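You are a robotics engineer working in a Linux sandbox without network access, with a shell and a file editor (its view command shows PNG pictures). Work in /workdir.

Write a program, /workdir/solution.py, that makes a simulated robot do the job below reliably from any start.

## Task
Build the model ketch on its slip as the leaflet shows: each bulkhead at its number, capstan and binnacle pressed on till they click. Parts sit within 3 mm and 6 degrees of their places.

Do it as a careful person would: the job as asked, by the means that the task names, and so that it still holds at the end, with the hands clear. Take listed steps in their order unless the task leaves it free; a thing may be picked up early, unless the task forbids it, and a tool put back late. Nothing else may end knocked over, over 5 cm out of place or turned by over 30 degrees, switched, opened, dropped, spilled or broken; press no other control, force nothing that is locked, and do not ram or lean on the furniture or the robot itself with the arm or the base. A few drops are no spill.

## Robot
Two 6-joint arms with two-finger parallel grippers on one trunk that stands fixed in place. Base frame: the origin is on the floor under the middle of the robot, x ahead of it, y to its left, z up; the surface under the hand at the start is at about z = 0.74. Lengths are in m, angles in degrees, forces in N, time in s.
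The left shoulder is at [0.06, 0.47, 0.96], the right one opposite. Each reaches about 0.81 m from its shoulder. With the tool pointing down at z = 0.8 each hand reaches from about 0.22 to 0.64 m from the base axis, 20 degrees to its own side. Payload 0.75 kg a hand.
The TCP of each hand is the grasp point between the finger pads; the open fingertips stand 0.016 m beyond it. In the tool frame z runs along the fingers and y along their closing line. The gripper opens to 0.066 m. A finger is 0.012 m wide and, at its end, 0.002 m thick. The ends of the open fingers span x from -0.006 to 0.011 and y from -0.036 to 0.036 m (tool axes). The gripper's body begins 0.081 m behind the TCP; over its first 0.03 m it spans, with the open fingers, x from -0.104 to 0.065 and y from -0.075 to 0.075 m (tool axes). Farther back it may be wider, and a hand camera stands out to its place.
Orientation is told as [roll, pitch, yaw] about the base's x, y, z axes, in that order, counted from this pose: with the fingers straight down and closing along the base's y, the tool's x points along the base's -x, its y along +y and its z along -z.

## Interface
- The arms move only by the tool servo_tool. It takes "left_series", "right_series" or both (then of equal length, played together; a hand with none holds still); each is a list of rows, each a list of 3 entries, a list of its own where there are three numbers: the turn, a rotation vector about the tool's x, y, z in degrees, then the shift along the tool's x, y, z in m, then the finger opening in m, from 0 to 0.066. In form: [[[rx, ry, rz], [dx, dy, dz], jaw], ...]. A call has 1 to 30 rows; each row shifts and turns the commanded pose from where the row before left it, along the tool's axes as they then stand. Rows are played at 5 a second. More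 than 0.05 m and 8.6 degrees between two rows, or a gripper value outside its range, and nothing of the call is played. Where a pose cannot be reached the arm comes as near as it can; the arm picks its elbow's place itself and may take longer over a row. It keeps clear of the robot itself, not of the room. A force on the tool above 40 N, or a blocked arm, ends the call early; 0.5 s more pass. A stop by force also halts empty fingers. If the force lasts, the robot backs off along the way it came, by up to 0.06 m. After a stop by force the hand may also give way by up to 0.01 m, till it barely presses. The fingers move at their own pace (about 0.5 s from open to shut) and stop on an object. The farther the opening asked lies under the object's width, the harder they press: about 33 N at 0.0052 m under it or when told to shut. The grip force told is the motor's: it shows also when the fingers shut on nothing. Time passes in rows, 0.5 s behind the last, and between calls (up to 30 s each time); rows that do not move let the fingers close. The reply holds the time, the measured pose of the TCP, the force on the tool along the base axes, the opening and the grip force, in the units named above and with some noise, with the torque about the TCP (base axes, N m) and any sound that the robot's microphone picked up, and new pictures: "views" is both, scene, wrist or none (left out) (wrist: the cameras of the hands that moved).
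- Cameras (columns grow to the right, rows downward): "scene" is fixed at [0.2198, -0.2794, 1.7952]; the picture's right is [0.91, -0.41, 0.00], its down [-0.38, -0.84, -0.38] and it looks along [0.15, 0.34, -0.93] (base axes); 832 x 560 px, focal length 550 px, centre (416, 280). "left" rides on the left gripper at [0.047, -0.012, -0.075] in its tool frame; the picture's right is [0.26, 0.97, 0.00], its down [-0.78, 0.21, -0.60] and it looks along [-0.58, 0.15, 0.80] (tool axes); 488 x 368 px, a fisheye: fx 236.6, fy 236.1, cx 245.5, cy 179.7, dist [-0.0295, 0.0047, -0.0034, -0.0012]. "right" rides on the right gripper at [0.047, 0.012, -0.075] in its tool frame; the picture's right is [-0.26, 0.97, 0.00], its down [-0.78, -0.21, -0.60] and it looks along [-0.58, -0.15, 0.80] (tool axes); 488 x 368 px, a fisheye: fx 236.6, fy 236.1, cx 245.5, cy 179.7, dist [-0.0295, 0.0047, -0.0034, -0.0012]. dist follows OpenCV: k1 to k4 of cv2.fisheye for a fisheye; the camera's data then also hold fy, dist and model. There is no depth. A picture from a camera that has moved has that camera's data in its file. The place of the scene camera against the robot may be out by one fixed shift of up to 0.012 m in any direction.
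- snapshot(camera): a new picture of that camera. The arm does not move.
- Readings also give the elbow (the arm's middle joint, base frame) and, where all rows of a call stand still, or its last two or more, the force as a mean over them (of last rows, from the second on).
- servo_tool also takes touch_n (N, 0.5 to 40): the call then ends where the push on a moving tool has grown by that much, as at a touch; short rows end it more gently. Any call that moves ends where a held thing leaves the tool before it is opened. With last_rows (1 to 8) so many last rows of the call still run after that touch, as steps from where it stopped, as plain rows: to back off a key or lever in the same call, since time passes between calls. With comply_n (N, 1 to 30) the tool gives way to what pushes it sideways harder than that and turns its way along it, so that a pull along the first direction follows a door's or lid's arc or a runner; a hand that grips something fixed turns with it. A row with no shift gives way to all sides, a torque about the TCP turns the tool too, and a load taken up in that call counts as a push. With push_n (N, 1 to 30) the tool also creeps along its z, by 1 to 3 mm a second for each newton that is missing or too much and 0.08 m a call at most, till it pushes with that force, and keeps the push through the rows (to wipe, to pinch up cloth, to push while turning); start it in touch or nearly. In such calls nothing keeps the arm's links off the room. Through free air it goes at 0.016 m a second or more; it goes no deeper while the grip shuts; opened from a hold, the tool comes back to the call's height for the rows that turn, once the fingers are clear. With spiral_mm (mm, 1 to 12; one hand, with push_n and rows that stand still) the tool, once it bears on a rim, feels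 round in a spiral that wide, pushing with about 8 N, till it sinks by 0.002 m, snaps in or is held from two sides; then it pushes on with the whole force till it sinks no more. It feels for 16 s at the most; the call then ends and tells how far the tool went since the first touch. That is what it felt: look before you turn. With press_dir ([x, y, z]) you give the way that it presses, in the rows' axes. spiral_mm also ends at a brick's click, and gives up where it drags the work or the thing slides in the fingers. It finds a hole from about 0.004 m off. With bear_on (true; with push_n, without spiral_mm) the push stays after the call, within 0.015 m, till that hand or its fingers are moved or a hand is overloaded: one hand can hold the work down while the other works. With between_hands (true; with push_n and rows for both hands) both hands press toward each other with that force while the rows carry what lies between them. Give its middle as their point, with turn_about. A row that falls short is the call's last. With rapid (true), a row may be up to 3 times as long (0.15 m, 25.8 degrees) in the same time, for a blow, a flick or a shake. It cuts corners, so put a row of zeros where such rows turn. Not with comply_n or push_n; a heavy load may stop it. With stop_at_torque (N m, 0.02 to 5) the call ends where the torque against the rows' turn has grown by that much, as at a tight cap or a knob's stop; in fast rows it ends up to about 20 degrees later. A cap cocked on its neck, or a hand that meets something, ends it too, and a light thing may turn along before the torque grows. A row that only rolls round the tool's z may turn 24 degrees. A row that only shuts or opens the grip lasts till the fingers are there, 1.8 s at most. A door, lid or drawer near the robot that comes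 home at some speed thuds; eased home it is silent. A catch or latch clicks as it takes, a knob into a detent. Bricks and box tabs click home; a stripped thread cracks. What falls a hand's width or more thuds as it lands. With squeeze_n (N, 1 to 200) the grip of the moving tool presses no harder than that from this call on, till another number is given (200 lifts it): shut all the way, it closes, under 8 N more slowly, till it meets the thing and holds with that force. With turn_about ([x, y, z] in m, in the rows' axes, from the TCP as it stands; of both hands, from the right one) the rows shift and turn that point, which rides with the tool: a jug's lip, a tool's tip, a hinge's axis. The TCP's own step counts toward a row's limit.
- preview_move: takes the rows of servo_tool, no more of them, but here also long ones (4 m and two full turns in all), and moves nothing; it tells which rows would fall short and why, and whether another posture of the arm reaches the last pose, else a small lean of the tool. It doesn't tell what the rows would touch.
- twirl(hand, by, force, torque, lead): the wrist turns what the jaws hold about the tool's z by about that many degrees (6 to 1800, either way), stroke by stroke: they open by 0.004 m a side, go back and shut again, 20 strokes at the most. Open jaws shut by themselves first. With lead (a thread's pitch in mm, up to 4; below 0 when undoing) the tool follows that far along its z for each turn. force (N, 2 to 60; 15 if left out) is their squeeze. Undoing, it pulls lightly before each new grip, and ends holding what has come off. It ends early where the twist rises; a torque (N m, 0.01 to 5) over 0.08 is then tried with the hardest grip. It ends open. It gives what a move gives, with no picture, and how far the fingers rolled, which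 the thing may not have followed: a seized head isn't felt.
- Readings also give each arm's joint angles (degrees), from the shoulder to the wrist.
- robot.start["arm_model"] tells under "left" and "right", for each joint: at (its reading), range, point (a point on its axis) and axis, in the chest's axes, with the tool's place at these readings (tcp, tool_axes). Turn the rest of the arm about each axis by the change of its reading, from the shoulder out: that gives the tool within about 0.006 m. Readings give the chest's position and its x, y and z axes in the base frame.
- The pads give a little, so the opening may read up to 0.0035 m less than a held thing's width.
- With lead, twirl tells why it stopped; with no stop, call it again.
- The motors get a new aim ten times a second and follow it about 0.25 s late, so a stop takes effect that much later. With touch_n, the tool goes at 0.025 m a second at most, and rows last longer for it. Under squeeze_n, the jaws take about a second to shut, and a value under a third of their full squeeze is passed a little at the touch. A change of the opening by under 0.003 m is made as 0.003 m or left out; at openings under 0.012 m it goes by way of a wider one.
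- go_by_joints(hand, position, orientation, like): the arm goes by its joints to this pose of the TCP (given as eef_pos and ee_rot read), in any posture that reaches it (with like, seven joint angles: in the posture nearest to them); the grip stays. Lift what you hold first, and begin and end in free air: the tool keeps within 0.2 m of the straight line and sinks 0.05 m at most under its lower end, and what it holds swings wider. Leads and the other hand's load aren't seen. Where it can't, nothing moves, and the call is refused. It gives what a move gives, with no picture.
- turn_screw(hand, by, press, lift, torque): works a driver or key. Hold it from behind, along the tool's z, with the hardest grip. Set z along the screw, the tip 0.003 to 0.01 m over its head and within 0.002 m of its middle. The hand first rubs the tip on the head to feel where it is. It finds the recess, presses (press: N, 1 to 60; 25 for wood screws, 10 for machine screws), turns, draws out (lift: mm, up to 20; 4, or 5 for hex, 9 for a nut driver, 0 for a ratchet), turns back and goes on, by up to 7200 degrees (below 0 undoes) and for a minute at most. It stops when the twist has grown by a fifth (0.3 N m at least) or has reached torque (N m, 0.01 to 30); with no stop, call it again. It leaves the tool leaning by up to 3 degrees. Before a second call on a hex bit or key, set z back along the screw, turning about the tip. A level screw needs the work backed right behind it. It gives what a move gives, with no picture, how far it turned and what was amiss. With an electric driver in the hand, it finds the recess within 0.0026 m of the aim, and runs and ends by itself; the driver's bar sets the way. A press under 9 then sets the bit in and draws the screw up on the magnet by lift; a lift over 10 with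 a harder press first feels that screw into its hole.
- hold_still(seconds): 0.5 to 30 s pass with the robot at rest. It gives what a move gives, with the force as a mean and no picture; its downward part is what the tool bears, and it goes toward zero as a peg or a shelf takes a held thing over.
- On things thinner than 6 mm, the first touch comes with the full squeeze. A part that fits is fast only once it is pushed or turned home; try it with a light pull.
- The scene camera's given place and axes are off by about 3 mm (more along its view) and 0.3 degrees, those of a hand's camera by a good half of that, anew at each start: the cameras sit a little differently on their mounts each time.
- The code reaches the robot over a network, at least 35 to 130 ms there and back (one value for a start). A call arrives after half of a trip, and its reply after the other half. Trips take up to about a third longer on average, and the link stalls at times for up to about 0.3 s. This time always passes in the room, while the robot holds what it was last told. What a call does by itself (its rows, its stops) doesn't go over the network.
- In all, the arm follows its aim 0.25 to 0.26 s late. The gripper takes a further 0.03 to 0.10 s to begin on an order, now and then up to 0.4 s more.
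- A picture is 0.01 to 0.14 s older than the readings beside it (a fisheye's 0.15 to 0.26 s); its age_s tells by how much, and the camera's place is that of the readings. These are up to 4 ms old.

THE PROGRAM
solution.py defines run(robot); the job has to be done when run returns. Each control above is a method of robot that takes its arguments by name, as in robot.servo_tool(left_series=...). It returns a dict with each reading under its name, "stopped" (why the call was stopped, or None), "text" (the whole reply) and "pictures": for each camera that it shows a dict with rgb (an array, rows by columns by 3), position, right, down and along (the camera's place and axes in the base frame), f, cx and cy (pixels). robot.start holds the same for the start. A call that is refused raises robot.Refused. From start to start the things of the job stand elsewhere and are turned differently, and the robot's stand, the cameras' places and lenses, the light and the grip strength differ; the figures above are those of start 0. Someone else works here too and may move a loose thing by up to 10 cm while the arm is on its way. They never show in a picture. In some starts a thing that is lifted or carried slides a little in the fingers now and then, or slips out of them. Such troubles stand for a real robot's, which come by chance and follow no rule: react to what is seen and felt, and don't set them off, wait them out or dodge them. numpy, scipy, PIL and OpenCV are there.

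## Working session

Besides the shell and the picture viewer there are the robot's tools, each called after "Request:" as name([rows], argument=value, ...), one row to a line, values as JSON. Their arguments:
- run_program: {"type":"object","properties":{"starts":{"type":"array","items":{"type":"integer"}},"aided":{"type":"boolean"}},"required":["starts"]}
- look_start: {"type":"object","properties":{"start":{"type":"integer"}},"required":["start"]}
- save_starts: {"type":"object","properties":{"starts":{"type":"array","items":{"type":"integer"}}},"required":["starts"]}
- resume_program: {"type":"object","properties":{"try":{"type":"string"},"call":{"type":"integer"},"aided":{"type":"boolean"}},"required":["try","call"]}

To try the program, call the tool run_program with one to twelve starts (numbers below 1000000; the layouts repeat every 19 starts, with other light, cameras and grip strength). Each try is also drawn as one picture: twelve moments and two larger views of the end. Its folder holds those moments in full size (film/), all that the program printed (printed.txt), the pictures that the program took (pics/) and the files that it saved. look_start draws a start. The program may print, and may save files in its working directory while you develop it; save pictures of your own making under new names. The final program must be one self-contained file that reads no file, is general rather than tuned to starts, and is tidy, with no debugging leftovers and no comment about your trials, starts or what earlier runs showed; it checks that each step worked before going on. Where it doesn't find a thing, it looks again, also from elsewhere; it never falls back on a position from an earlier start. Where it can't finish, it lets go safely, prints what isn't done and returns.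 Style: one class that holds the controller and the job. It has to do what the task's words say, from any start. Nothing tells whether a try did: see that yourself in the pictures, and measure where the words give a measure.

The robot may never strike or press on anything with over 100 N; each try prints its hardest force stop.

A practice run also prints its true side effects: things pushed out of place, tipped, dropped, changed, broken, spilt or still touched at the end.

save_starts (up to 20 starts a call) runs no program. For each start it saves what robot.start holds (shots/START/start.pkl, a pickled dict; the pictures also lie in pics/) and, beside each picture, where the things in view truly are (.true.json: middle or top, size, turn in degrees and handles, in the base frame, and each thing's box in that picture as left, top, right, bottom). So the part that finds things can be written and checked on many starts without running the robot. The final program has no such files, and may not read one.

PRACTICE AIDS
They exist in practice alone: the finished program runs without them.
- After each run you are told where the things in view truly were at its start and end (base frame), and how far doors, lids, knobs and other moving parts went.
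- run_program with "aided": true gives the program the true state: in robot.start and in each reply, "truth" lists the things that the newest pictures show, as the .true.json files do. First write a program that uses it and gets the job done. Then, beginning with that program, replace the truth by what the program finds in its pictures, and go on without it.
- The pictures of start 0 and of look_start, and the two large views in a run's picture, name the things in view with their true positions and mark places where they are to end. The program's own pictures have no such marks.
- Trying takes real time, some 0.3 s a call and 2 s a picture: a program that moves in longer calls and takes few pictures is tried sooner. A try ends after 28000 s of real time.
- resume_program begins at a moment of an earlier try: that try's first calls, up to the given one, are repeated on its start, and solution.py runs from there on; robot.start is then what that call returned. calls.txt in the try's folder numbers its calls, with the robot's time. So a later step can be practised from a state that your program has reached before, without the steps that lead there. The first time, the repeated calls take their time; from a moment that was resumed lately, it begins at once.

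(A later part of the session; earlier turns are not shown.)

Request:
run_program(starts=[1,2,3,5,6,8,10,11,13,14,16,19], aided=true)

```text
start 1: the program ran to its end; ended at 85 s after 32 calls; force stops 0; side effects: none; picture: runs/016_start1/film.png
truly, at the start (base frame, m): keel building slip middle [0.515, 0.043, 0.791], turned -96.0 degrees; bulkhead middle [0.424, 0.389, 0.773], turned 0.0 degrees; bulkhead middle [0.556, 0.388, 0.773], turned 0.0 degrees; bulkhead middle [0.336, 0.39, 0.773], turned 0.0 degrees; bulkhead middle [0.6, 0.388, 0.773], turned 0.0 degrees; bulkhead middle [0.468, 0.389, 0.773], turned 0.0 degrees; bulkhead middle [0.38, 0.39, 0.773], turned 0.0 degrees; bulkhead middle [0.512, 0.389, 0.773], turned 0.0 degrees; ship deck middle [0.46, -0.234, 0.76], turned 2.0 degrees; ship cabin middle [0.302, -0.358, 0.761], turned -25.0 degrees; dinghy middle [0.446, -0.352, 0.756], turned 64.0 degrees; short mast middle [0.551, -0.348, 0.816], turned -88.0 degrees; tall mast middle [0.601, -0.346, 0.841], turned -88.0 degrees; capstan middle [0.499, -0.365, 0.761], turned -122.0 degrees; binnacle middle [0.58, -0.397, 0.753], turned -92.0 degrees; ship fittings board middle [0.464, -0.282, 0.755], turned -88.0 degrees
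truly, at the end (base frame, m): keel building slip middle [0.515, 0.043, 0.791], turned -96.0 degrees; bulkhead middle [0.424, 0.389, 0.773], turned 0.0 degrees; bulkhead middle [0.556, 0.388, 0.773], turned 0.0 degrees; bulkhead middle [0.336, 0.39, 0.773], turned 0.0 degrees; bulkhead middle [0.6, 0.388, 0.773], turned 0.0 degrees; bulkhead middle [0.468, 0.389, 0.773], turned 0.0 degrees; bulkhead middle [0.38, 0.39, 0.773], turned 0.0 degrees; bulkhead middle [0.512, 0.389, 0.773], turned 0.0 degrees; ship deck middle [0.46, -0.234, 0.76], turned 2.0 degrees; ship cabin middle [0.302, -0.358, 0.761], turned -25.0 degrees; dinghy middle [0.446, -0.352, 0.756], turned 64.0 degrees; short mast middle [0.551, -0.348, 0.816], turned -88.0 degrees; tall mast middle [0.601, -0.346, 0.841], turned -88.0 degrees; capstan middle [0.499, -0.365, 0.761], turned -122.0 degrees; binnacle middle [0.58, -0.397, 0.753], turned -92.0 degrees; ship fittings board middle [0.464, -0.282, 0.755], turned -88.0 degrees

start 2: the program ran to its end; ended at 95 s after 33 calls; force stops 0; side effects: none; picture: runs/016_start2/film.png
truly, at the start (base frame, m): keel building slip middle [0.475, 0.065, 0.791], turned 102.0 degrees; bulkhead middle [0.41, 0.365, 0.773], turned -2.0 degrees; bulkhead middle [0.542, 0.36, 0.773], turned -2.0 degrees; bulkhead middle [0.322, 0.369, 0.773], turned -2.0 degrees; bulkhead middle [0.586, 0.358, 0.773], turned -2.0 degrees; bulkhead middle [0.454, 0.364, 0.773], turned -2.0 degrees; bulkhead middle [0.366, 0.367, 0.773], turned -2.0 degrees; bulkhead middle [0.498, 0.362, 0.773], turned -2.0 degrees; ship deck middle [0.453, -0.242, 0.76], turned 0.0 degrees; ship cabin middle [0.385, -0.372, 0.761], turned -160.0 degrees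; dinghy middle [0.31, -0.41, 0.753], turned -167.0 degrees; short mast middle [0.54, -0.358, 0.816], turned -90.0 degrees; tall mast middle [0.59, -0.358, 0.841], turned -90.0 degrees; capstan middle [0.452, -0.433, 0.751], turned -5.0 degrees; binnacle middle [0.516, -0.413, 0.749], turned -15.0 degrees; ship fittings board middle [0.455, -0.29, 0.755], turned -90.0 degrees
truly, at the end (base frame, m): keel building slip middle [0.475, 0.065, 0.791], turned 102.0 degrees; bulkhead middle [0.41, 0.365, 0.773], turned -2.0 degrees; bulkhead middle [0.542, 0.36, 0.773], turned -2.0 degrees; bulkhead middle [0.322, 0.369, 0.773], turned -2.0 degrees; bulkhead middle [0.586, 0.358, 0.773], turned -2.0 degrees; bulkhead middle [0.454, 0.364, 0.773], turned -2.0 degrees; bulkhead middle [0.366, 0.367, 0.773], turned -2.0 degrees; bulkhead middle [0.498, 0.362, 0.773], turned -2.0 degrees; ship deck middle [0.453, -0.242, 0.76], turned 0.0 degrees; ship cabin middle [0.385, -0.372, 0.761], turned -160.0 degrees; dinghy middle [0.31, -0.41, 0.753], turned -167.0 degrees; short mast middle [0.54, -0.358, 0.816], turned -90.0 degrees; tall mast middle [0.59, -0.358, 0.841], turned -90.0 degrees; capstan middle [0.452, -0.433, 0.751], turned -5.0 degrees; binnacle middle [0.516, -0.413, 0.749], turned -15.0 degrees; ship fittings board middle [0.455, -0.29, 0.755], turned -90.0 degrees

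start 3: the program ran to its end; ended at 84 s after 31 calls; force stops 0; side effects: none; picture: runs/016_start3/film.png
truly, at the start (base frame, m): keel building slip middle [0.509, 0.045, 0.791], turned -88.0 degrees; bulkhead middle [0.427, 0.404, 0.773], turned -11.0 degrees; bulkhead middle [0.556, 0.379, 0.773], turned -11.0 degrees; bulkhead middle [0.34, 0.421, 0.773], turned -11.0 degrees; bulkhead middle [0.599, 0.37, 0.773], turned -11.0 degrees; bulkhead middle [0.47, 0.396, 0.773], turned -11.0 degrees; bulkhead middle [0.383, 0.413, 0.773], turned -11.0 degrees; bulkhead middle [0.513, 0.387, 0.773], turned -11.0 degrees; ship deck middle [0.457, -0.226, 0.76], turned 1.0 degrees; ship cabin middle [0.298, -0.379, 0.761], turned 43.0 degrees; dinghy middle [0.392, -0.341, 0.756], turned -89.0 degrees; short mast middle [0.545, -0.342, 0.816], turned -89.0 degrees; tall mast middle [0.595, -0.341, 0.841], turned -89.0 degrees; capstan middle [0.462, -0.412, 0.753], turned 167.0 degrees; binnacle middle [0.508, -0.415, 0.749], turned -86.0 degrees; bulkhead board middle [0.47, 0.396, 0.75], turned -101.0 degrees
truly, at the end (base frame, m): keel building slip middle [0.509, 0.045, 0.791], turned -88.0 degrees; bulkhead middle [0.427, 0.404, 0.773], turned -11.0 degrees; bulkhead middle [0.556, 0.379, 0.773], turned -11.0 degrees; bulkhead middle [0.34, 0.421, 0.773], turned -11.0 degrees; bulkhead middle [0.599, 0.37, 0.773], turned -11.0 degrees; bulkhead middle [0.47, 0.396, 0.773], turned -11.0 degrees; bulkhead middle [0.383, 0.413, 0.773], turned -11.0 degrees; bulkhead middle [0.513, 0.387, 0.773], turned -11.0 degrees; ship deck middle [0.457, -0.226, 0.76], turned 1.0 degrees; ship cabin middle [0.298, -0.379, 0.761], turned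 43.0 degrees; dinghy middle [0.392, -0.341, 0.756], turned -89.0 degrees; short mast middle [0.545, -0.342, 0.816], turned -89.0 degrees; tall mast middle [0.595, -0.341, 0.841], turned -89.0 degrees; capstan middle [0.462, -0.412, 0.753], turned 167.0 degrees; binnacle middle [0.508, -0.415, 0.749], turned -86.0 degrees; bulkhead board middle [0.47, 0.396, 0.75], turned -101.0 degrees

start 5: the program ran to its end; ended at 68 s after 29 calls; force stops 0; side effects: none; picture: runs/016_start5/film.png
truly, at the start (base frame, m): keel building slip middle [0.614, 0.097, 0.791], turned -91.0 degrees; bulkhead middle [0.517, 0.43, 0.773], turned 7.0 degrees; bulkhead middle [0.648, 0.447, 0.773], turned 7.0 degrees; bulkhead middle [0.429, 0.418, 0.773], turned 7.0 degrees; bulkhead middle [0.691, 0.452, 0.773], turned 7.0 degrees; bulkhead middle [0.56, 0.435, 0.773], turned 7.0 degrees; bulkhead middle [0.473, 0.424, 0.773], turned 7.0 degrees; bulkhead middle [0.604, 0.441, 0.773], turned 7.0 degrees; ship deck middle [0.556, -0.186, 0.76], turned -1.0 degrees; ship cabin middle [0.377, -0.309, 0.758], turned 157.0 degrees; dinghy middle [0.487, -0.298, 0.756], turned -91.0 degrees; short mast middle [0.64, -0.304, 0.816], turned -91.0 degrees; tall mast middle [0.69, -0.305, 0.841], turned -91.0 degrees; capstan middle [0.557, -0.369, 0.751], turned 1.0 degrees; binnacle middle [0.608, -0.351, 0.753], turned -79.0 degrees; ship fittings board middle [0.557, -0.234, 0.755], turned -91.0 degrees
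truly, at the end (base frame, m): keel building slip middle [0.614, 0.097, 0.791], turned -91.0 degrees; bulkhead middle [0.517, 0.43, 0.773], turned 7.0 degrees; bulkhead middle [0.648, 0.447, 0.773], turned 7.0 degrees; bulkhead middle [0.429, 0.418, 0.773], turned 7.0 degrees; bulkhead middle [0.691, 0.452, 0.773], turned 7.0 degrees; bulkhead middle [0.56, 0.435, 0.773], turned 7.0 degrees; bulkhead middle [0.473, 0.424, 0.773], turned 7.0 degrees; bulkhead middle [0.604, 0.441, 0.773], turned 7.0 degrees; ship deck middle [0.527, -0.195, 0.76], turned -1.0 degrees; ship cabin middle [0.377, -0.309, 0.758], turned 157.0 degrees; dinghy middle [0.487, -0.298, 0.756], turned -91.0 degrees; short mast middle [0.64, -0.304, 0.816], turned -91.0 degrees; tall mast middle [0.69, -0.305, 0.841], turned -91.0 degrees; capstan middle [0.557, -0.369, 0.751], turned 1.0 degrees; binnacle middle [0.608, -0.351, 0.753], turned -79.0 degrees; ship fittings board middle [0.557, -0.234, 0.755], turned -91.0 degrees

start 6: the program ran to its end; ended at 75 s after 32 calls; force stops 0; side effects: none; picture: runs/016_start6/film.png
truly, at the start (base frame, m): keel building slip middle [0.499, 0.03, 0.791], turned -87.0 degrees; bulkhead middle [0.442, 0.375, 0.773], turned 0.0 degrees; bulkhead middle [0.574, 0.375, 0.773], turned 0.0 degrees; bulkhead middle [0.354, 0.375, 0.773], turned 0.0 degrees; bulkhead middle [0.618, 0.375, 0.773], turned 0.0 degrees; bulkhead middle [0.486, 0.375, 0.773], turned 0.0 degrees; bulkhead middle [0.398, 0.375, 0.773], turned 0.0 degrees; bulkhead middle [0.53, 0.375, 0.773], turned 0.0 degrees; ship deck middle [0.45, -0.248, 0.76], turned -1.0 degrees; ship cabin middle [0.277, -0.394, 0.759], turned -50.0 degrees; dinghy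 middle [0.382, -0.41, 0.755], turned -72.0 degrees; short mast middle [0.536, -0.365, 0.816], turned -91.0 degrees; tall mast middle [0.586, -0.366, 0.841], turned -91.0 degrees; capstan middle [0.433, -0.38, 0.761], turned -91.0 degrees; binnacle middle [0.605, -0.414, 0.753], turned -61.0 degrees; bulkhead board middle [0.486, 0.375, 0.75], turned -90.0 degrees
truly, at the end (base frame, m): keel building slip middle [0.499, 0.03, 0.791], turned -87.0 degrees; bulkhead middle [0.442, 0.375, 0.773], turned 0.0 degrees; bulkhead middle [0.574, 0.375, 0.773], turned 0.0 degrees; bulkhead middle [0.354, 0.375, 0.773], turned 0.0 degrees; bulkhead middle [0.618, 0.375, 0.773], turned 0.0 degrees; bulkhead middle [0.486, 0.375, 0.773], turned 0.0 degrees; bulkhead middle [0.398, 0.375, 0.773], turned 0.0 degrees; bulkhead middle [0.53, 0.375, 0.773], turned 0.0 degrees; ship deck middle [0.45, -0.248, 0.76], turned -1.0 degrees; ship cabin middle [0.277, -0.394, 0.759], turned -50.0 degrees; dinghy middle [0.382, -0.41, 0.755], turned -72.0 degrees; short mast middle [0.536, -0.365, 0.816], turned -91.0 degrees; tall mast middle [0.586, -0.366, 0.841], turned -91.0 degrees; capstan middle [0.433, -0.38, 0.761], turned -91.0 degrees; binnacle middle [0.605, -0.414, 0.753], turned -61.0 degrees; bulkhead board middle [0.486, 0.375, 0.75], turned -90.0 degrees

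start 8: the program ran to its end; ended at 79 s after 31 calls; force stops 0; side effects: none; picture: runs/016_start8/film.png
truly, at the start (base frame, m): keel building slip middle [0.462, 0.099, 0.791], turned -74.0 degrees; bulkhead middle [0.413, 0.443, 0.773], turned 5.0 degrees; bulkhead middle [0.544, 0.454, 0.773], turned 5.0 degrees; bulkhead middle [0.325, 0.436, 0.773], turned 5.0 degrees; bulkhead middle [0.588, 0.457, 0.773], turned 5.0 degrees; bulkhead middle [0.457, 0.447, 0.773], turned 5.0 degrees; bulkhead middle [0.369, 0.439, 0.773], turned 5.0 degrees; bulkhead middle [0.501, 0.45, 0.773], turned 5.0 degrees; ship deck middle [0.453, -0.192, 0.76], turned 0.0 degrees; ship cabin middle [0.305, -0.354, 0.76], turned -22.0 degrees; dinghy middle [0.38, -0.294, 0.756], turned 93.0 degrees; short mast middle [0.54, -0.308, 0.816], turned -90.0 degrees; tall mast middle [0.59, -0.308, 0.841], turned -90.0 degrees; capstan middle [0.411, -0.38, 0.751], turned 12.0 degrees; binnacle middle [0.475, -0.363, 0.752], turned -70.0 degrees; ship fittings board middle [0.455, -0.24, 0.755], turned -90.0 degrees
truly, at the end (base frame, m): keel building slip middle [0.462, 0.099, 0.791], turned -74.0 degrees; bulkhead middle [0.413, 0.443, 0.773], turned 5.0 degrees; bulkhead middle [0.544, 0.454, 0.773], turned 5.0 degrees; bulkhead middle [0.325, 0.436, 0.773], turned 5.0 degrees; bulkhead middle [0.588, 0.457, 0.773], turned 5.0 degrees; bulkhead middle [0.457, 0.447, 0.773], turned 5.0 degrees; bulkhead middle [0.369, 0.439, 0.773], turned 5.0 degrees; bulkhead middle [0.501, 0.45, 0.773], turned 5.0 degrees; ship deck middle [0.453, -0.192, 0.76], turned 0.0 degrees; ship cabin middle [0.305, -0.354, 0.76], turned -22.0 degrees; dinghy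 middle [0.38, -0.294, 0.756], turned 93.0 degrees; short mast middle [0.54, -0.308, 0.816], turned -90.0 degrees; tall mast middle [0.59, -0.308, 0.841], turned -90.0 degrees; capstan middle [0.411, -0.38, 0.751], turned 12.0 degrees; binnacle middle [0.475, -0.363, 0.752], turned -70.0 degrees; bulkhead board middle [0.457, 0.447, 0.75], turned -85.0 degrees

start 10: the program ran to its end; ended at 82 s after 32 calls; force stops 0; side effects: none; picture: runs/016_start10/film.png
truly, at the start (base frame, m): keel building slip middle [0.539, 0.085, 0.791], turned -81.0 degrees; bulkhead middle [0.489, 0.427, 0.773], turned 2.0 degrees; bulkhead middle [0.621, 0.432, 0.773], turned 2.0 degrees; bulkhead middle [0.401, 0.423, 0.773], turned 2.0 degrees; bulkhead middle [0.665, 0.434, 0.773], turned 2.0 degrees; bulkhead middle [0.533, 0.429, 0.773], turned 2.0 degrees; bulkhead middle [0.445, 0.425, 0.773], turned 2.0 degrees; bulkhead middle [0.577, 0.43, 0.773], turned 2.0 degrees; ship deck middle [0.505, -0.213, 0.76], turned 4.0 degrees; ship cabin middle [0.367, -0.357, 0.761], turned 77.0 degrees; dinghy middle [0.557, -0.359, 0.756], turned 120.0 degrees; short mast middle [0.6, -0.323, 0.816], turned -86.0 degrees; tall mast middle [0.65, -0.319, 0.841], turned -86.0 degrees; capstan middle [0.451, -0.338, 0.761], turned 138.0 degrees; binnacle middle [0.494, -0.342, 0.757], turned -34.0 degrees; ship fittings board middle [0.511, -0.261, 0.755], turned -86.0 degrees
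truly, at the end (base frame, m): keel building slip middle [0.539, 0.085, 0.791], turned -81.0 degrees; bulkhead middle [0.489, 0.427, 0.773], turned 2.0 degrees; bulkhead middle [0.621, 0.432, 0.773], turned 2.0 degrees; bulkhead middle [0.401, 0.423, 0.773], turned 2.0 degrees; bulkhead middle [0.665, 0.434, 0.773], turned 2.0 degrees; bulkhead middle [0.533, 0.429, 0.773], turned 2.0 degrees; bulkhead middle [0.445, 0.425, 0.773], turned 2.0 degrees; bulkhead middle [0.577, 0.43, 0.773], turned 2.0 degrees; ship deck middle [0.505, -0.213, 0.76], turned 4.0 degrees; ship cabin middle [0.367, -0.357, 0.761], turned 77.0 degrees; dinghy middle [0.557, -0.359, 0.756], turned 120.0 degrees; short mast middle [0.6, -0.323, 0.816], turned -86.0 degrees; tall mast middle [0.65, -0.319, 0.841], turned -86.0 degrees; capstan middle [0.451, -0.338, 0.761], turned 138.0 degrees; binnacle middle [0.494, -0.342, 0.757], turned -34.0 degrees; ship fittings board middle [0.511, -0.261, 0.755], turned -86.0 degrees

start 11: the program ran to its end; ended at 99 s after 34 calls; force stops 0; side effects: none; picture: runs/016_start11/film.png
truly, at the start (base frame, m): keel building slip middle [0.5, 0.056, 0.791], turned -93.0 degrees; bulkhead middle [0.427, 0.382, 0.773], turned -7.0 degrees; bulkhead middle [0.558, 0.365, 0.773], turned -7.0 degrees; bulkhead middle [0.34, 0.392, 0.773], turned -7.0 degrees; bulkhead middle [0.601, 0.36, 0.773], turned -7.0 degrees; bulkhead middle [0.471, 0.376, 0.773], turned -7.0 degrees; bulkhead middle [0.383, 0.387, 0.773], turned -7.0 degrees; bulkhead middle [0.514, 0.371, 0.773], turned -7.0 degrees; ship deck middle [0.453, -0.242, 0.76], turned 0.0 degrees; ship cabin middle [0.282, -0.411, 0.758], turned -145.0 degrees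; dinghy middle [0.432, -0.333, 0.756], turned -5.0 degrees; short mast middle [0.54, -0.358, 0.816], turned -90.0 degrees; tall mast middle [0.59, -0.358, 0.841], turned -90.0 degrees; capstan middle [0.491, -0.43, 0.751], turned 169.0 degrees; binnacle middle [0.542, -0.431, 0.749], turned -86.0 degrees; ship fittings board middle [0.455, -0.29, 0.755], turned -90.0 degrees
truly, at the end (base frame, m): keel building slip middle [0.5, 0.056, 0.791], turned -93.0 degrees; bulkhead middle [0.427, 0.382, 0.773], turned -7.0 degrees; bulkhead middle [0.558, 0.365, 0.773], turned -7.0 degrees; bulkhead middle [0.34, 0.392, 0.773], turned -7.0 degrees; bulkhead middle [0.601, 0.36, 0.773], turned -7.0 degrees; bulkhead middle [0.471, 0.376, 0.773], turned -7.0 degrees; bulkhead middle [0.383, 0.387, 0.773], turned -7.0 degrees; bulkhead middle [0.514, 0.371, 0.773], turned -7.0 degrees; ship deck middle [0.453, -0.242, 0.76], turned 0.0 degrees; ship cabin middle [0.282, -0.411, 0.758], turned -145.0 degrees; dinghy middle [0.432, -0.333, 0.756], turned -5.0 degrees; short mast middle [0.54, -0.358, 0.816], turned -90.0 degrees; tall mast middle [0.59, -0.358, 0.841], turned -90.0 degrees; capstan middle [0.491, -0.43, 0.751], turned 169.0 degrees; binnacle middle [0.542, -0.431, 0.749], turned -86.0 degrees; bulkhead board middle [0.471, 0.376, 0.75], turned -97.0 degrees

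start 13: the program ran to its end; ended at 77 s after 30 calls; force stops 0; side effects: none; picture: runs/016_start13/film.png
truly, at the start (base frame, m): keel building slip middle [0.53, 0.114, 0.791], turned -75.0 degrees; bulkhead middle [0.468, 0.423, 0.773], turned 9.0 degrees; bulkhead middle [0.599, 0.443, 0.773], turned 9.0 degrees; bulkhead middle [0.382, 0.409, 0.773], turned 9.0 degrees; bulkhead middle [0.642, 0.45, 0.773], turned 9.0 degrees; bulkhead middle [0.512, 0.43, 0.773], turned 9.0 degrees; bulkhead middle [0.425, 0.416, 0.773], turned 9.0 degrees; bulkhead middle [0.555, 0.436, 0.773], turned 9.0 degrees; ship deck middle [0.479, -0.164, 0.76], turned 1.0 degrees; ship cabin middle [0.339, -0.338, 0.758], turned 85.0 degrees; dinghy middle [0.415, -0.279, 0.756], turned -89.0 degrees; short mast middle [0.568, -0.278, 0.816], turned -89.0 degrees; tall mast middle [0.618, -0.277, 0.841], turned -89.0 degrees; capstan middle [0.465, -0.358, 0.753], turned -77.0 degrees; binnacle middle [0.54, -0.325, 0.755], turned -74.0 degrees; ship fittings board middle [0.482, -0.212, 0.755], turned -89.0 degrees
truly, at the end (base frame, m): keel building slip middle [0.53, 0.114, 0.791], turned -75.0 degrees; bulkhead middle [0.468, 0.423, 0.773], turned 9.0 degrees; bulkhead middle [0.599, 0.443, 0.773], turned 9.0 degrees; bulkhead middle [0.382, 0.409, 0.773], turned 9.0 degrees; bulkhead middle [0.642, 0.45, 0.773], turned 9.0 degrees; bulkhead middle [0.512, 0.43, 0.773], turned 9.0 degrees; bulkhead middle [0.425, 0.416, 0.773], turned 9.0 degrees; bulkhead middle [0.555, 0.436, 0.773], turned 9.0 degrees; ship deck middle [0.479, -0.164, 0.76], turned 1.0 degrees; ship cabin middle [0.339, -0.338, 0.758], turned 85.0 degrees; dinghy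 middle [0.415, -0.279, 0.756], turned -89.0 degrees; short mast middle [0.568, -0.278, 0.816], turned -89.0 degrees; tall mast middle [0.618, -0.277, 0.841], turned -89.0 degrees; capstan middle [0.465, -0.358, 0.753], turned -77.0 degrees; binnacle middle [0.54, -0.325, 0.755], turned -74.0 degrees; bulkhead board middle [0.512, 0.43, 0.75], turned -81.0 degrees

start 14: the program ran to its end; ended at 81 s after 32 calls; force stops 0; side effects: none; picture: runs/016_start14/film.png
truly, at the start (base frame, m): keel building slip middle [0.483, 0.048, 0.791], turned -67.0 degrees; bulkhead middle [0.427, 0.362, 0.773], turned 0.0 degrees; bulkhead middle [0.559, 0.361, 0.773], turned 0.0 degrees; bulkhead middle [0.339, 0.363, 0.773], turned 0.0 degrees; bulkhead middle [0.603, 0.361, 0.773], turned 0.0 degrees; bulkhead middle [0.471, 0.362, 0.773], turned 0.0 degrees; bulkhead middle [0.383, 0.363, 0.773], turned 0.0 degrees; bulkhead middle [0.515, 0.361, 0.773], turned 0.0 degrees; ship deck middle [0.453, -0.242, 0.76], turned 0.0 degrees; ship cabin middle [0.277, -0.38, 0.758], turned -157.0 degrees; dinghy middle [0.387, -0.356, 0.756], turned -90.0 degrees; short mast middle [0.54, -0.358, 0.816], turned -90.0 degrees; tall mast middle [0.59, -0.358, 0.841], turned -90.0 degrees; capstan middle [0.332, -0.431, 0.751], turned -14.0 degrees; binnacle middle [0.455, -0.324, 0.757], turned -179.0 degrees; bulkhead board middle [0.471, 0.362, 0.75], turned -90.0 degrees
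truly, at the end (base frame, m): keel building slip middle [0.483, 0.048, 0.791], turned -67.0 degrees; bulkhead middle [0.427, 0.362, 0.773], turned 0.0 degrees; bulkhead middle [0.559, 0.361, 0.773], turned 0.0 degrees; bulkhead middle [0.339, 0.363, 0.773], turned 0.0 degrees; bulkhead middle [0.603, 0.361, 0.773], turned 0.0 degrees; bulkhead middle [0.471, 0.362, 0.773], turned 0.0 degrees; bulkhead middle [0.383, 0.363, 0.773], turned 0.0 degrees; bulkhead middle [0.515, 0.361, 0.773], turned 0.0 degrees; ship deck middle [0.453, -0.242, 0.76], turned 0.0 degrees; ship cabin middle [0.277, -0.38, 0.758], turned -157.0 degrees; dinghy middle [0.387, -0.356, 0.756], turned -90.0 degrees; short mast middle [0.54, -0.358, 0.816], turned -90.0 degrees; tall mast middle [0.59, -0.358, 0.841], turned -90.0 degrees; capstan middle [0.332, -0.431, 0.751], turned -14.0 degrees; binnacle middle [0.455, -0.324, 0.757], turned -179.0 degrees; ship fittings board middle [0.455, -0.29, 0.755], turned -90.0 degrees

start 16: the program ran to its end; ended at 81 s after 31 calls; force stops 0; side effects: none; picture: runs/016_start16/film.png
truly, at the start (base frame, m): keel building slip middle [0.52, 0.086, 0.791], turned -100.0 degrees; bulkhead middle [0.458, 0.439, 0.773], turned -5.0 degrees; bulkhead middle [0.59, 0.427, 0.773], turned -5.0 degrees; bulkhead middle [0.37, 0.446, 0.773], turned -5.0 degrees; bulkhead middle [0.634, 0.424, 0.773], turned -5.0 degrees; bulkhead middle [0.502, 0.435, 0.773], turned -5.0 degrees; bulkhead middle [0.414, 0.442, 0.773], turned -5.0 degrees; bulkhead middle [0.546, 0.431, 0.773], turned -5.0 degrees; ship deck middle [0.503, -0.192, 0.76], turned 0.0 degrees; ship cabin middle [0.373, -0.336, 0.761], turned 22.0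 degrees; dinghy middle [0.55, -0.345, 0.756], turned -171.0 degrees; short mast middle [0.59, -0.308, 0.816], turned -90.0 degrees; tall mast middle [0.64, -0.308, 0.841], turned -90.0 degrees; capstan middle [0.44, -0.38, 0.751], turned 174.0 degrees; binnacle middle [0.463, -0.295, 0.757], turned -157.0 degrees; ship fittings board middle [0.505, -0.24, 0.755], turned -90.0 degrees
truly, at the end (base frame, m): keel building slip middle [0.52, 0.086, 0.791], turned -100.0 degrees; bulkhead middle [0.458, 0.439, 0.773], turned -5.0 degrees; bulkhead middle [0.59, 0.427, 0.773], turned -5.0 degrees; bulkhead middle [0.37, 0.446, 0.773], turned -5.0 degrees; bulkhead middle [0.634, 0.424, 0.773], turned -5.0 degrees; bulkhead middle [0.502, 0.435, 0.773], turned -5.0 degrees; bulkhead middle [0.414, 0.442, 0.773], turned -5.0 degrees; bulkhead middle [0.546, 0.431, 0.773], turned -5.0 degrees; ship deck middle [0.503, -0.192, 0.76], turned 0.0 degrees; ship cabin middle [0.373, -0.336, 0.761], turned 22.0 degrees; dinghy middle [0.55, -0.345, 0.756], turned -171.0 degrees; short mast middle [0.59, -0.308, 0.816], turned -90.0 degrees; tall mast middle [0.64, -0.308, 0.841], turned -90.0 degrees; capstan middle [0.44, -0.38, 0.751], turned 174.0 degrees; binnacle middle [0.463, -0.295, 0.757], turned -157.0 degrees; ship fittings board middle [0.505, -0.24, 0.755], turned -90.0 degrees

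start 19: the program ran to its end; ended at 80 s after 32 calls; force stops 0; side effects: none; picture: runs/016_start19/film.png
truly, at the start (base frame, m): keel building slip middle [0.552, 0.097, 0.791], turned -87.0 degrees; bulkhead middle [0.426, 0.439, 0.773], turned -2.0 degrees; bulkhead middle [0.558, 0.435, 0.773], turned -2.0 degrees; bulkhead middle [0.338, 0.442, 0.773], turned -2.0 degrees; bulkhead middle [0.602, 0.433, 0.773], turned -2.0 degrees; bulkhead middle [0.47, 0.438, 0.773], turned -2.0 degrees; bulkhead middle [0.382, 0.44, 0.773], turned -2.0 degrees; bulkhead middle [0.514, 0.436, 0.773], turned -2.0 degrees; ship deck middle [0.453, -0.192, 0.76], turned 0.0 degrees; ship cabin middle [0.274, -0.288, 0.758], turned -47.0 degrees; dinghy middle [0.629, -0.266, 0.753], turned -90.0 degrees; short mast middle [0.54, -0.308, 0.816], turned -90.0 degrees; tall mast middle [0.59, -0.308, 0.841], turned -90.0 degrees; capstan middle [0.437, -0.324, 0.761], turned -90.0 degrees; binnacle middle [0.485, -0.292, 0.764], turned -90.0 degrees; ship fittings board middle [0.455, -0.24, 0.755], turned -90.0 degrees
truly, at the end (base frame, m): keel building slip middle [0.552, 0.097, 0.791], turned -87.0 degrees; bulkhead middle [0.426, 0.439, 0.773], turned -2.0 degrees; bulkhead middle [0.558, 0.435, 0.773], turned -2.0 degrees; bulkhead middle [0.338, 0.442, 0.773], turned -2.0 degrees; bulkhead middle [0.602, 0.433, 0.773], turned -2.0 degrees; bulkhead middle [0.47, 0.438, 0.773], turned -2.0 degrees; bulkhead middle [0.382, 0.44, 0.773], turned -2.0 degrees; bulkhead middle [0.514, 0.436, 0.773], turned -2.0 degrees; ship deck middle [0.453, -0.192, 0.76], turned 0.0 degrees; ship cabin middle [0.274, -0.288, 0.758], turned -47.0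 degrees; dinghy middle [0.629, -0.266, 0.753], turned -90.0 degrees; short mast middle [0.54, -0.308, 0.816], turned -90.0 degrees; tall mast middle [0.59, -0.308, 0.841], turned -90.0 degrees; capstan middle [0.437, -0.324, 0.761], turned -90.0 degrees; binnacle middle [0.485, -0.292, 0.764], turned -90.0 degrees; ship fittings board middle [0.455, -0.24, 0.755], turned -90.0 degrees
```

```bash
cd /workdir; for r in runs/016*; do echo $r $(tail -n 3 $r/log.txt | cut -c1-150); done
```

```text
runs/016_start1 [32] calls 32 pictures 13 sim 85 real 83 cpu 10
runs/016_start10 [32] calls 32 pictures 13 sim 82 real 83 cpu 9
runs/016_start11 [34] calls 34 pictures 13 sim 99 real 93 cpu 10
runs/016_start13 [30] calls 30 pictures 13 sim 77 real 78 cpu 9
runs/016_start14 [32] calls 32 pictures 13 sim 81 real 79 cpu 9
runs/016_start16 [31] calls 31 pictures 13 sim 81 real 79 cpu 9
runs/016_start19 [32] calls 32 pictures 13 sim 80 real 76 cpu 9
runs/016_start2 [33] calls 33 pictures 13 sim 94 real 93 cpu 10
runs/016_start3 [31] calls 31 pictures 13 sim 84 real 84 cpu 10
runs/016_start5 [29] calls 29 pictures 13 sim 67 real 65 cpu 8
runs/016_start6 [32] calls 32 pictures 13 sim 75 real 74 cpu 9
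runs/016_start8 [31] calls 31 pictures 13 sim 79 real 79 cpu 9
```

```bash
cd /workdir && ls -la . src dev runs | head -120 && wc -l src/*.py
```

```text
.:
total 140
drwxr-xr-x 10 agent agent  4096 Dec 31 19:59 .
drwxr-xr-x 22 root  root   4096 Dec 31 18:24 ..
drwxr-xr-x  3 agent agent  4096 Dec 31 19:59 bak
drwxr-xr-x  2 agent agent  4096 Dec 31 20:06 dev
drwxr-xr-x  2 agent agent  4096 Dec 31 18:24 pics
drwxr-xr-x 31 agent agent  4096 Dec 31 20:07 runs
drwxr-xr-x 29 agent agent  4096 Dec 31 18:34 shots
-rw-r--r--  1 agent agent 97620 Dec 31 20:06 solution.py
drwxr-xr-x  2 agent agent  4096 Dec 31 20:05 src
drwxr-xr-x  3 agent agent  4096 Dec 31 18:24 start0
drwxr-xr-x  2 agent agent  4096 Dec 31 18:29 v

dev:
total 340392
drwxr-xr-x  2 agent agent      4096 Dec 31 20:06 .
drwxr-xr-x 10 agent agent      4096 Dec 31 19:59 ..
-rw-r--r--  1 agent agent  94324106 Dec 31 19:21 V7.pkl
-rw-r--r--  1 agent agent       549 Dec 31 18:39 a2.py
-rw-r--r--  1 agent agent      1820 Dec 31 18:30 base0.py
-rw-r--r--  1 agent agent      3757 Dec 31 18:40 base1.py
-rw-r--r--  1 agent agent      1456 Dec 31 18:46 c1.py
-rw-r--r--  1 agent agent      1141 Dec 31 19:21 c10.py
-rw-r--r--  1 agent agent      1091 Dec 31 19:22 c11.py
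-rw-r--r--  1 agent agent      1429 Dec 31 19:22 c12.py
-rw-r--r--  1 agent agent       793 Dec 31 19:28 c13.py
-rw-r--r--  1 agent agent      1684 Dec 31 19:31 c14.py
-rw-r--r--  1 agent agent       497 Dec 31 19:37 c15.py
-rw-r--r--  1 agent agent      2121 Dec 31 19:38 c16.py
-rw-r--r--  1 agent agent      1168 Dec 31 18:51 c2.py
-rw-r--r--  1 agent agent       308 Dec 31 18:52 c3.py
-rw-r--r--  1 agent agent      2090 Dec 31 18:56 c4.py
-rw-r--r--  1 agent agent      1885 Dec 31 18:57 c5.py
-rw-r--r--  1 agent agent      1825 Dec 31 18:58 c6.py
-rw-r--r--  1 agent agent       746 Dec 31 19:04 c7.py
-rw-r--r--  1 agent agent       350 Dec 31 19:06 c8.py
-rw-r--r--  1 agent agent       784 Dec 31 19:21 c9.py
-rw-r--r--  1 agent agent      1507 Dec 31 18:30 e1.py
-rw-r--r--  1 agent agent       360 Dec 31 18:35 e2.py
-rw-r--r--  1 agent agent      2739 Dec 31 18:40 e3.py
-rw-r--r--  1 agent agent      1462 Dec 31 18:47 e4.py
-rw-r--r--  1 agent agent       544 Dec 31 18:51 e5.py
-rw-r--r--  1 agent agent      1051 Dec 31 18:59 e6.py
-rw-r--r--  1 agent agent       746 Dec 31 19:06 e7.py
-rw-r--r--  1 agent agent      2923 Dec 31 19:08 e8.py
-rw-r--r--  1 agent agent      1917 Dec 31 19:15 e9.py
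-rw-r--r--  1 agent agent       155 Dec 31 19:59 fake.py
-rw-r--r--  1 agent agent      6236 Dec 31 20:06 harness.py
-rw-r--r--  1 agent agent      1552 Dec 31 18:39 kin.py
-rw-r--r--  1 agent agent       676 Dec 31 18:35 kin0.py
-rw-r--r--  1 agent agent       342 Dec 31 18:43 lg.py
-rw-r--r--  1 agent agent     90864 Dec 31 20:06 lib.py
-rw-r--r--  1 agent agent       507 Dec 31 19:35 m1.py
-rw-r--r--  1 agent agent       725 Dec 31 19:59 m2.py
-rw-r--r--  1 agent agent       520 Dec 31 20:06 m3.py
-rw-r--r--  1 agent agent       210 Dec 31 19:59 mk.sh
-rw-r--r--  1 agent agent       772 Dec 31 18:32 mont.py
-rw-r--r--  1 agent agent 126883724 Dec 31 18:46 obs_slip.pkl
-rw-r--r--  1 agent agent 127051053 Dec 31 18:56 obs_slip2.pkl
-rw-r--r--  1 agent agent       529 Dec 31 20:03 old_rays.txt
-rw-r--r--  1 agent agent      2608 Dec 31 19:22 shapes.py
-rw-r--r--  1 agent agent      1431 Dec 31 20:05 t1.py
-rw-r--r--  1 agent agent      7040 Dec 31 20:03 tools.py
-rw-r--r--  1 agent agent       616 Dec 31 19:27 truth.py
-rw-r--r--  1 agent agent       196 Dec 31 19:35 use.sh

runs:
total 124
drwxr-xr-x 31 agent agent 4096 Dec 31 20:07 .
drwxr-xr-x 10 agent agent 4096 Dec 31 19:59 ..
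drwxr-xr-x  4 agent agent 4096 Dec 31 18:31 002_start0
drwxr-xr-x  4 agent agent 4096 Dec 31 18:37 004_start0
drwxr-xr-x  4 agent agent 4096 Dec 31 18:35 004_start19
drwxr-xr-x  4 agent agent 4096 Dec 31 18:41 005_start0
drwxr-xr-x  4 agent agent 4096 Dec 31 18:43 005_start7
drwxr-xr-x  4 agent agent 4096 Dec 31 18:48 006_start0
drwxr-xr-x  4 agent agent 4096 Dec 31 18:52 007_start0
drwxr-xr-x  4 agent agent 4096 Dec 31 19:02 008_start0
drwxr-xr-x  4 agent agent 4096 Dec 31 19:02 008_start7
drwxr-xr-x  4 agent agent 4096 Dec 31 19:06 009_start7
drwxr-xr-x  4 agent agent 4096 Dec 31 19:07 010_start0
drwxr-xr-x  4 agent agent 4096 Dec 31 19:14 011_start0
drwxr-xr-x  4 agent agent 4096 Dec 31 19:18 012_start0
drwxr-xr-x  4 agent agent 4096 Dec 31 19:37 013_start7
drwxr-xr-x  4 agent agent 4096 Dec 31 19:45 014_start7
drwxr-xr-x  4 agent agent 4096 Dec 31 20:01 015_start0
drwxr-xr-x  4 agent agent 4096 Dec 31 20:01 015_start7
drwxr-xr-x  4 agent agent 4096 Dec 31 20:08 016_start1
drwxr-xr-x  4 agent agent 4096 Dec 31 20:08 016_start10
drwxr-xr-x  4 agent agent 4096 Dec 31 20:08 016_start11
drwxr-xr-x  4 agent agent 4096 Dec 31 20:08 016_start13
drwxr-xr-x  4 agent agent 4096 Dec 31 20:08 016_start14
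drwxr-xr-x  4 agent agent 4096 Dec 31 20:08 016_start16
drwxr-xr-x  4 agent agent 4096 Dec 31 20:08 016_start19
drwxr-xr-x  4 agent agent 4096 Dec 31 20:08 016_start2
drwxr-xr-x  4 agent agent 4096 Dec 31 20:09 016_start3
drwxr-xr-x  4 agent agent 4096 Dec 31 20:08 016_start5
drwxr-xr-x  4 agent agent 4096 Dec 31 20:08 016_start6
drwxr-xr-x  4 agent agent 4096 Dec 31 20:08 016_start8

src:
total 116
drwxr-xr-x  2 agent agent  4096 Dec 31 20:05 .
drwxr-xr-x 10 agent agent  4096 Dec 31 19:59 ..
-rw-r--r--  1 agent agent  5278 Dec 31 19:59 arm.py
-rw-r--r--  1 agent agent  3170 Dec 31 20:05 find.py
-rw-r--r--  1 agent agent  6683 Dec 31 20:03 fit.py
-rw-r--r--  1 agent agent 15214 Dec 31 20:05 geo.py
-rw-r--r--  1 agent agent 11434 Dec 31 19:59 job.py
-rw-r--r--  1 agent agent 12413 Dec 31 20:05 kit.py
-rw-r--r--  1 agent agent 13121 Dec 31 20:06 move.py
-rw-r--r--  1 agent agent  8992 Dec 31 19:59 plan.py
-rw-r--r--  1 agent agent  6631 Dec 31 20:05 seek.py
-rw-r--r--  1 agent agent  7928 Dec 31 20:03 world.py
  106 src/arm.py
   54 src/find.py
  114 src/fit.py
  343 src/geo.py
  224 src/job.py
  216 src/kit.py
  231 src/move.py
  146 src/plan.py
  115 src/seek.py
  161 src/world.py
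 1710 total
```

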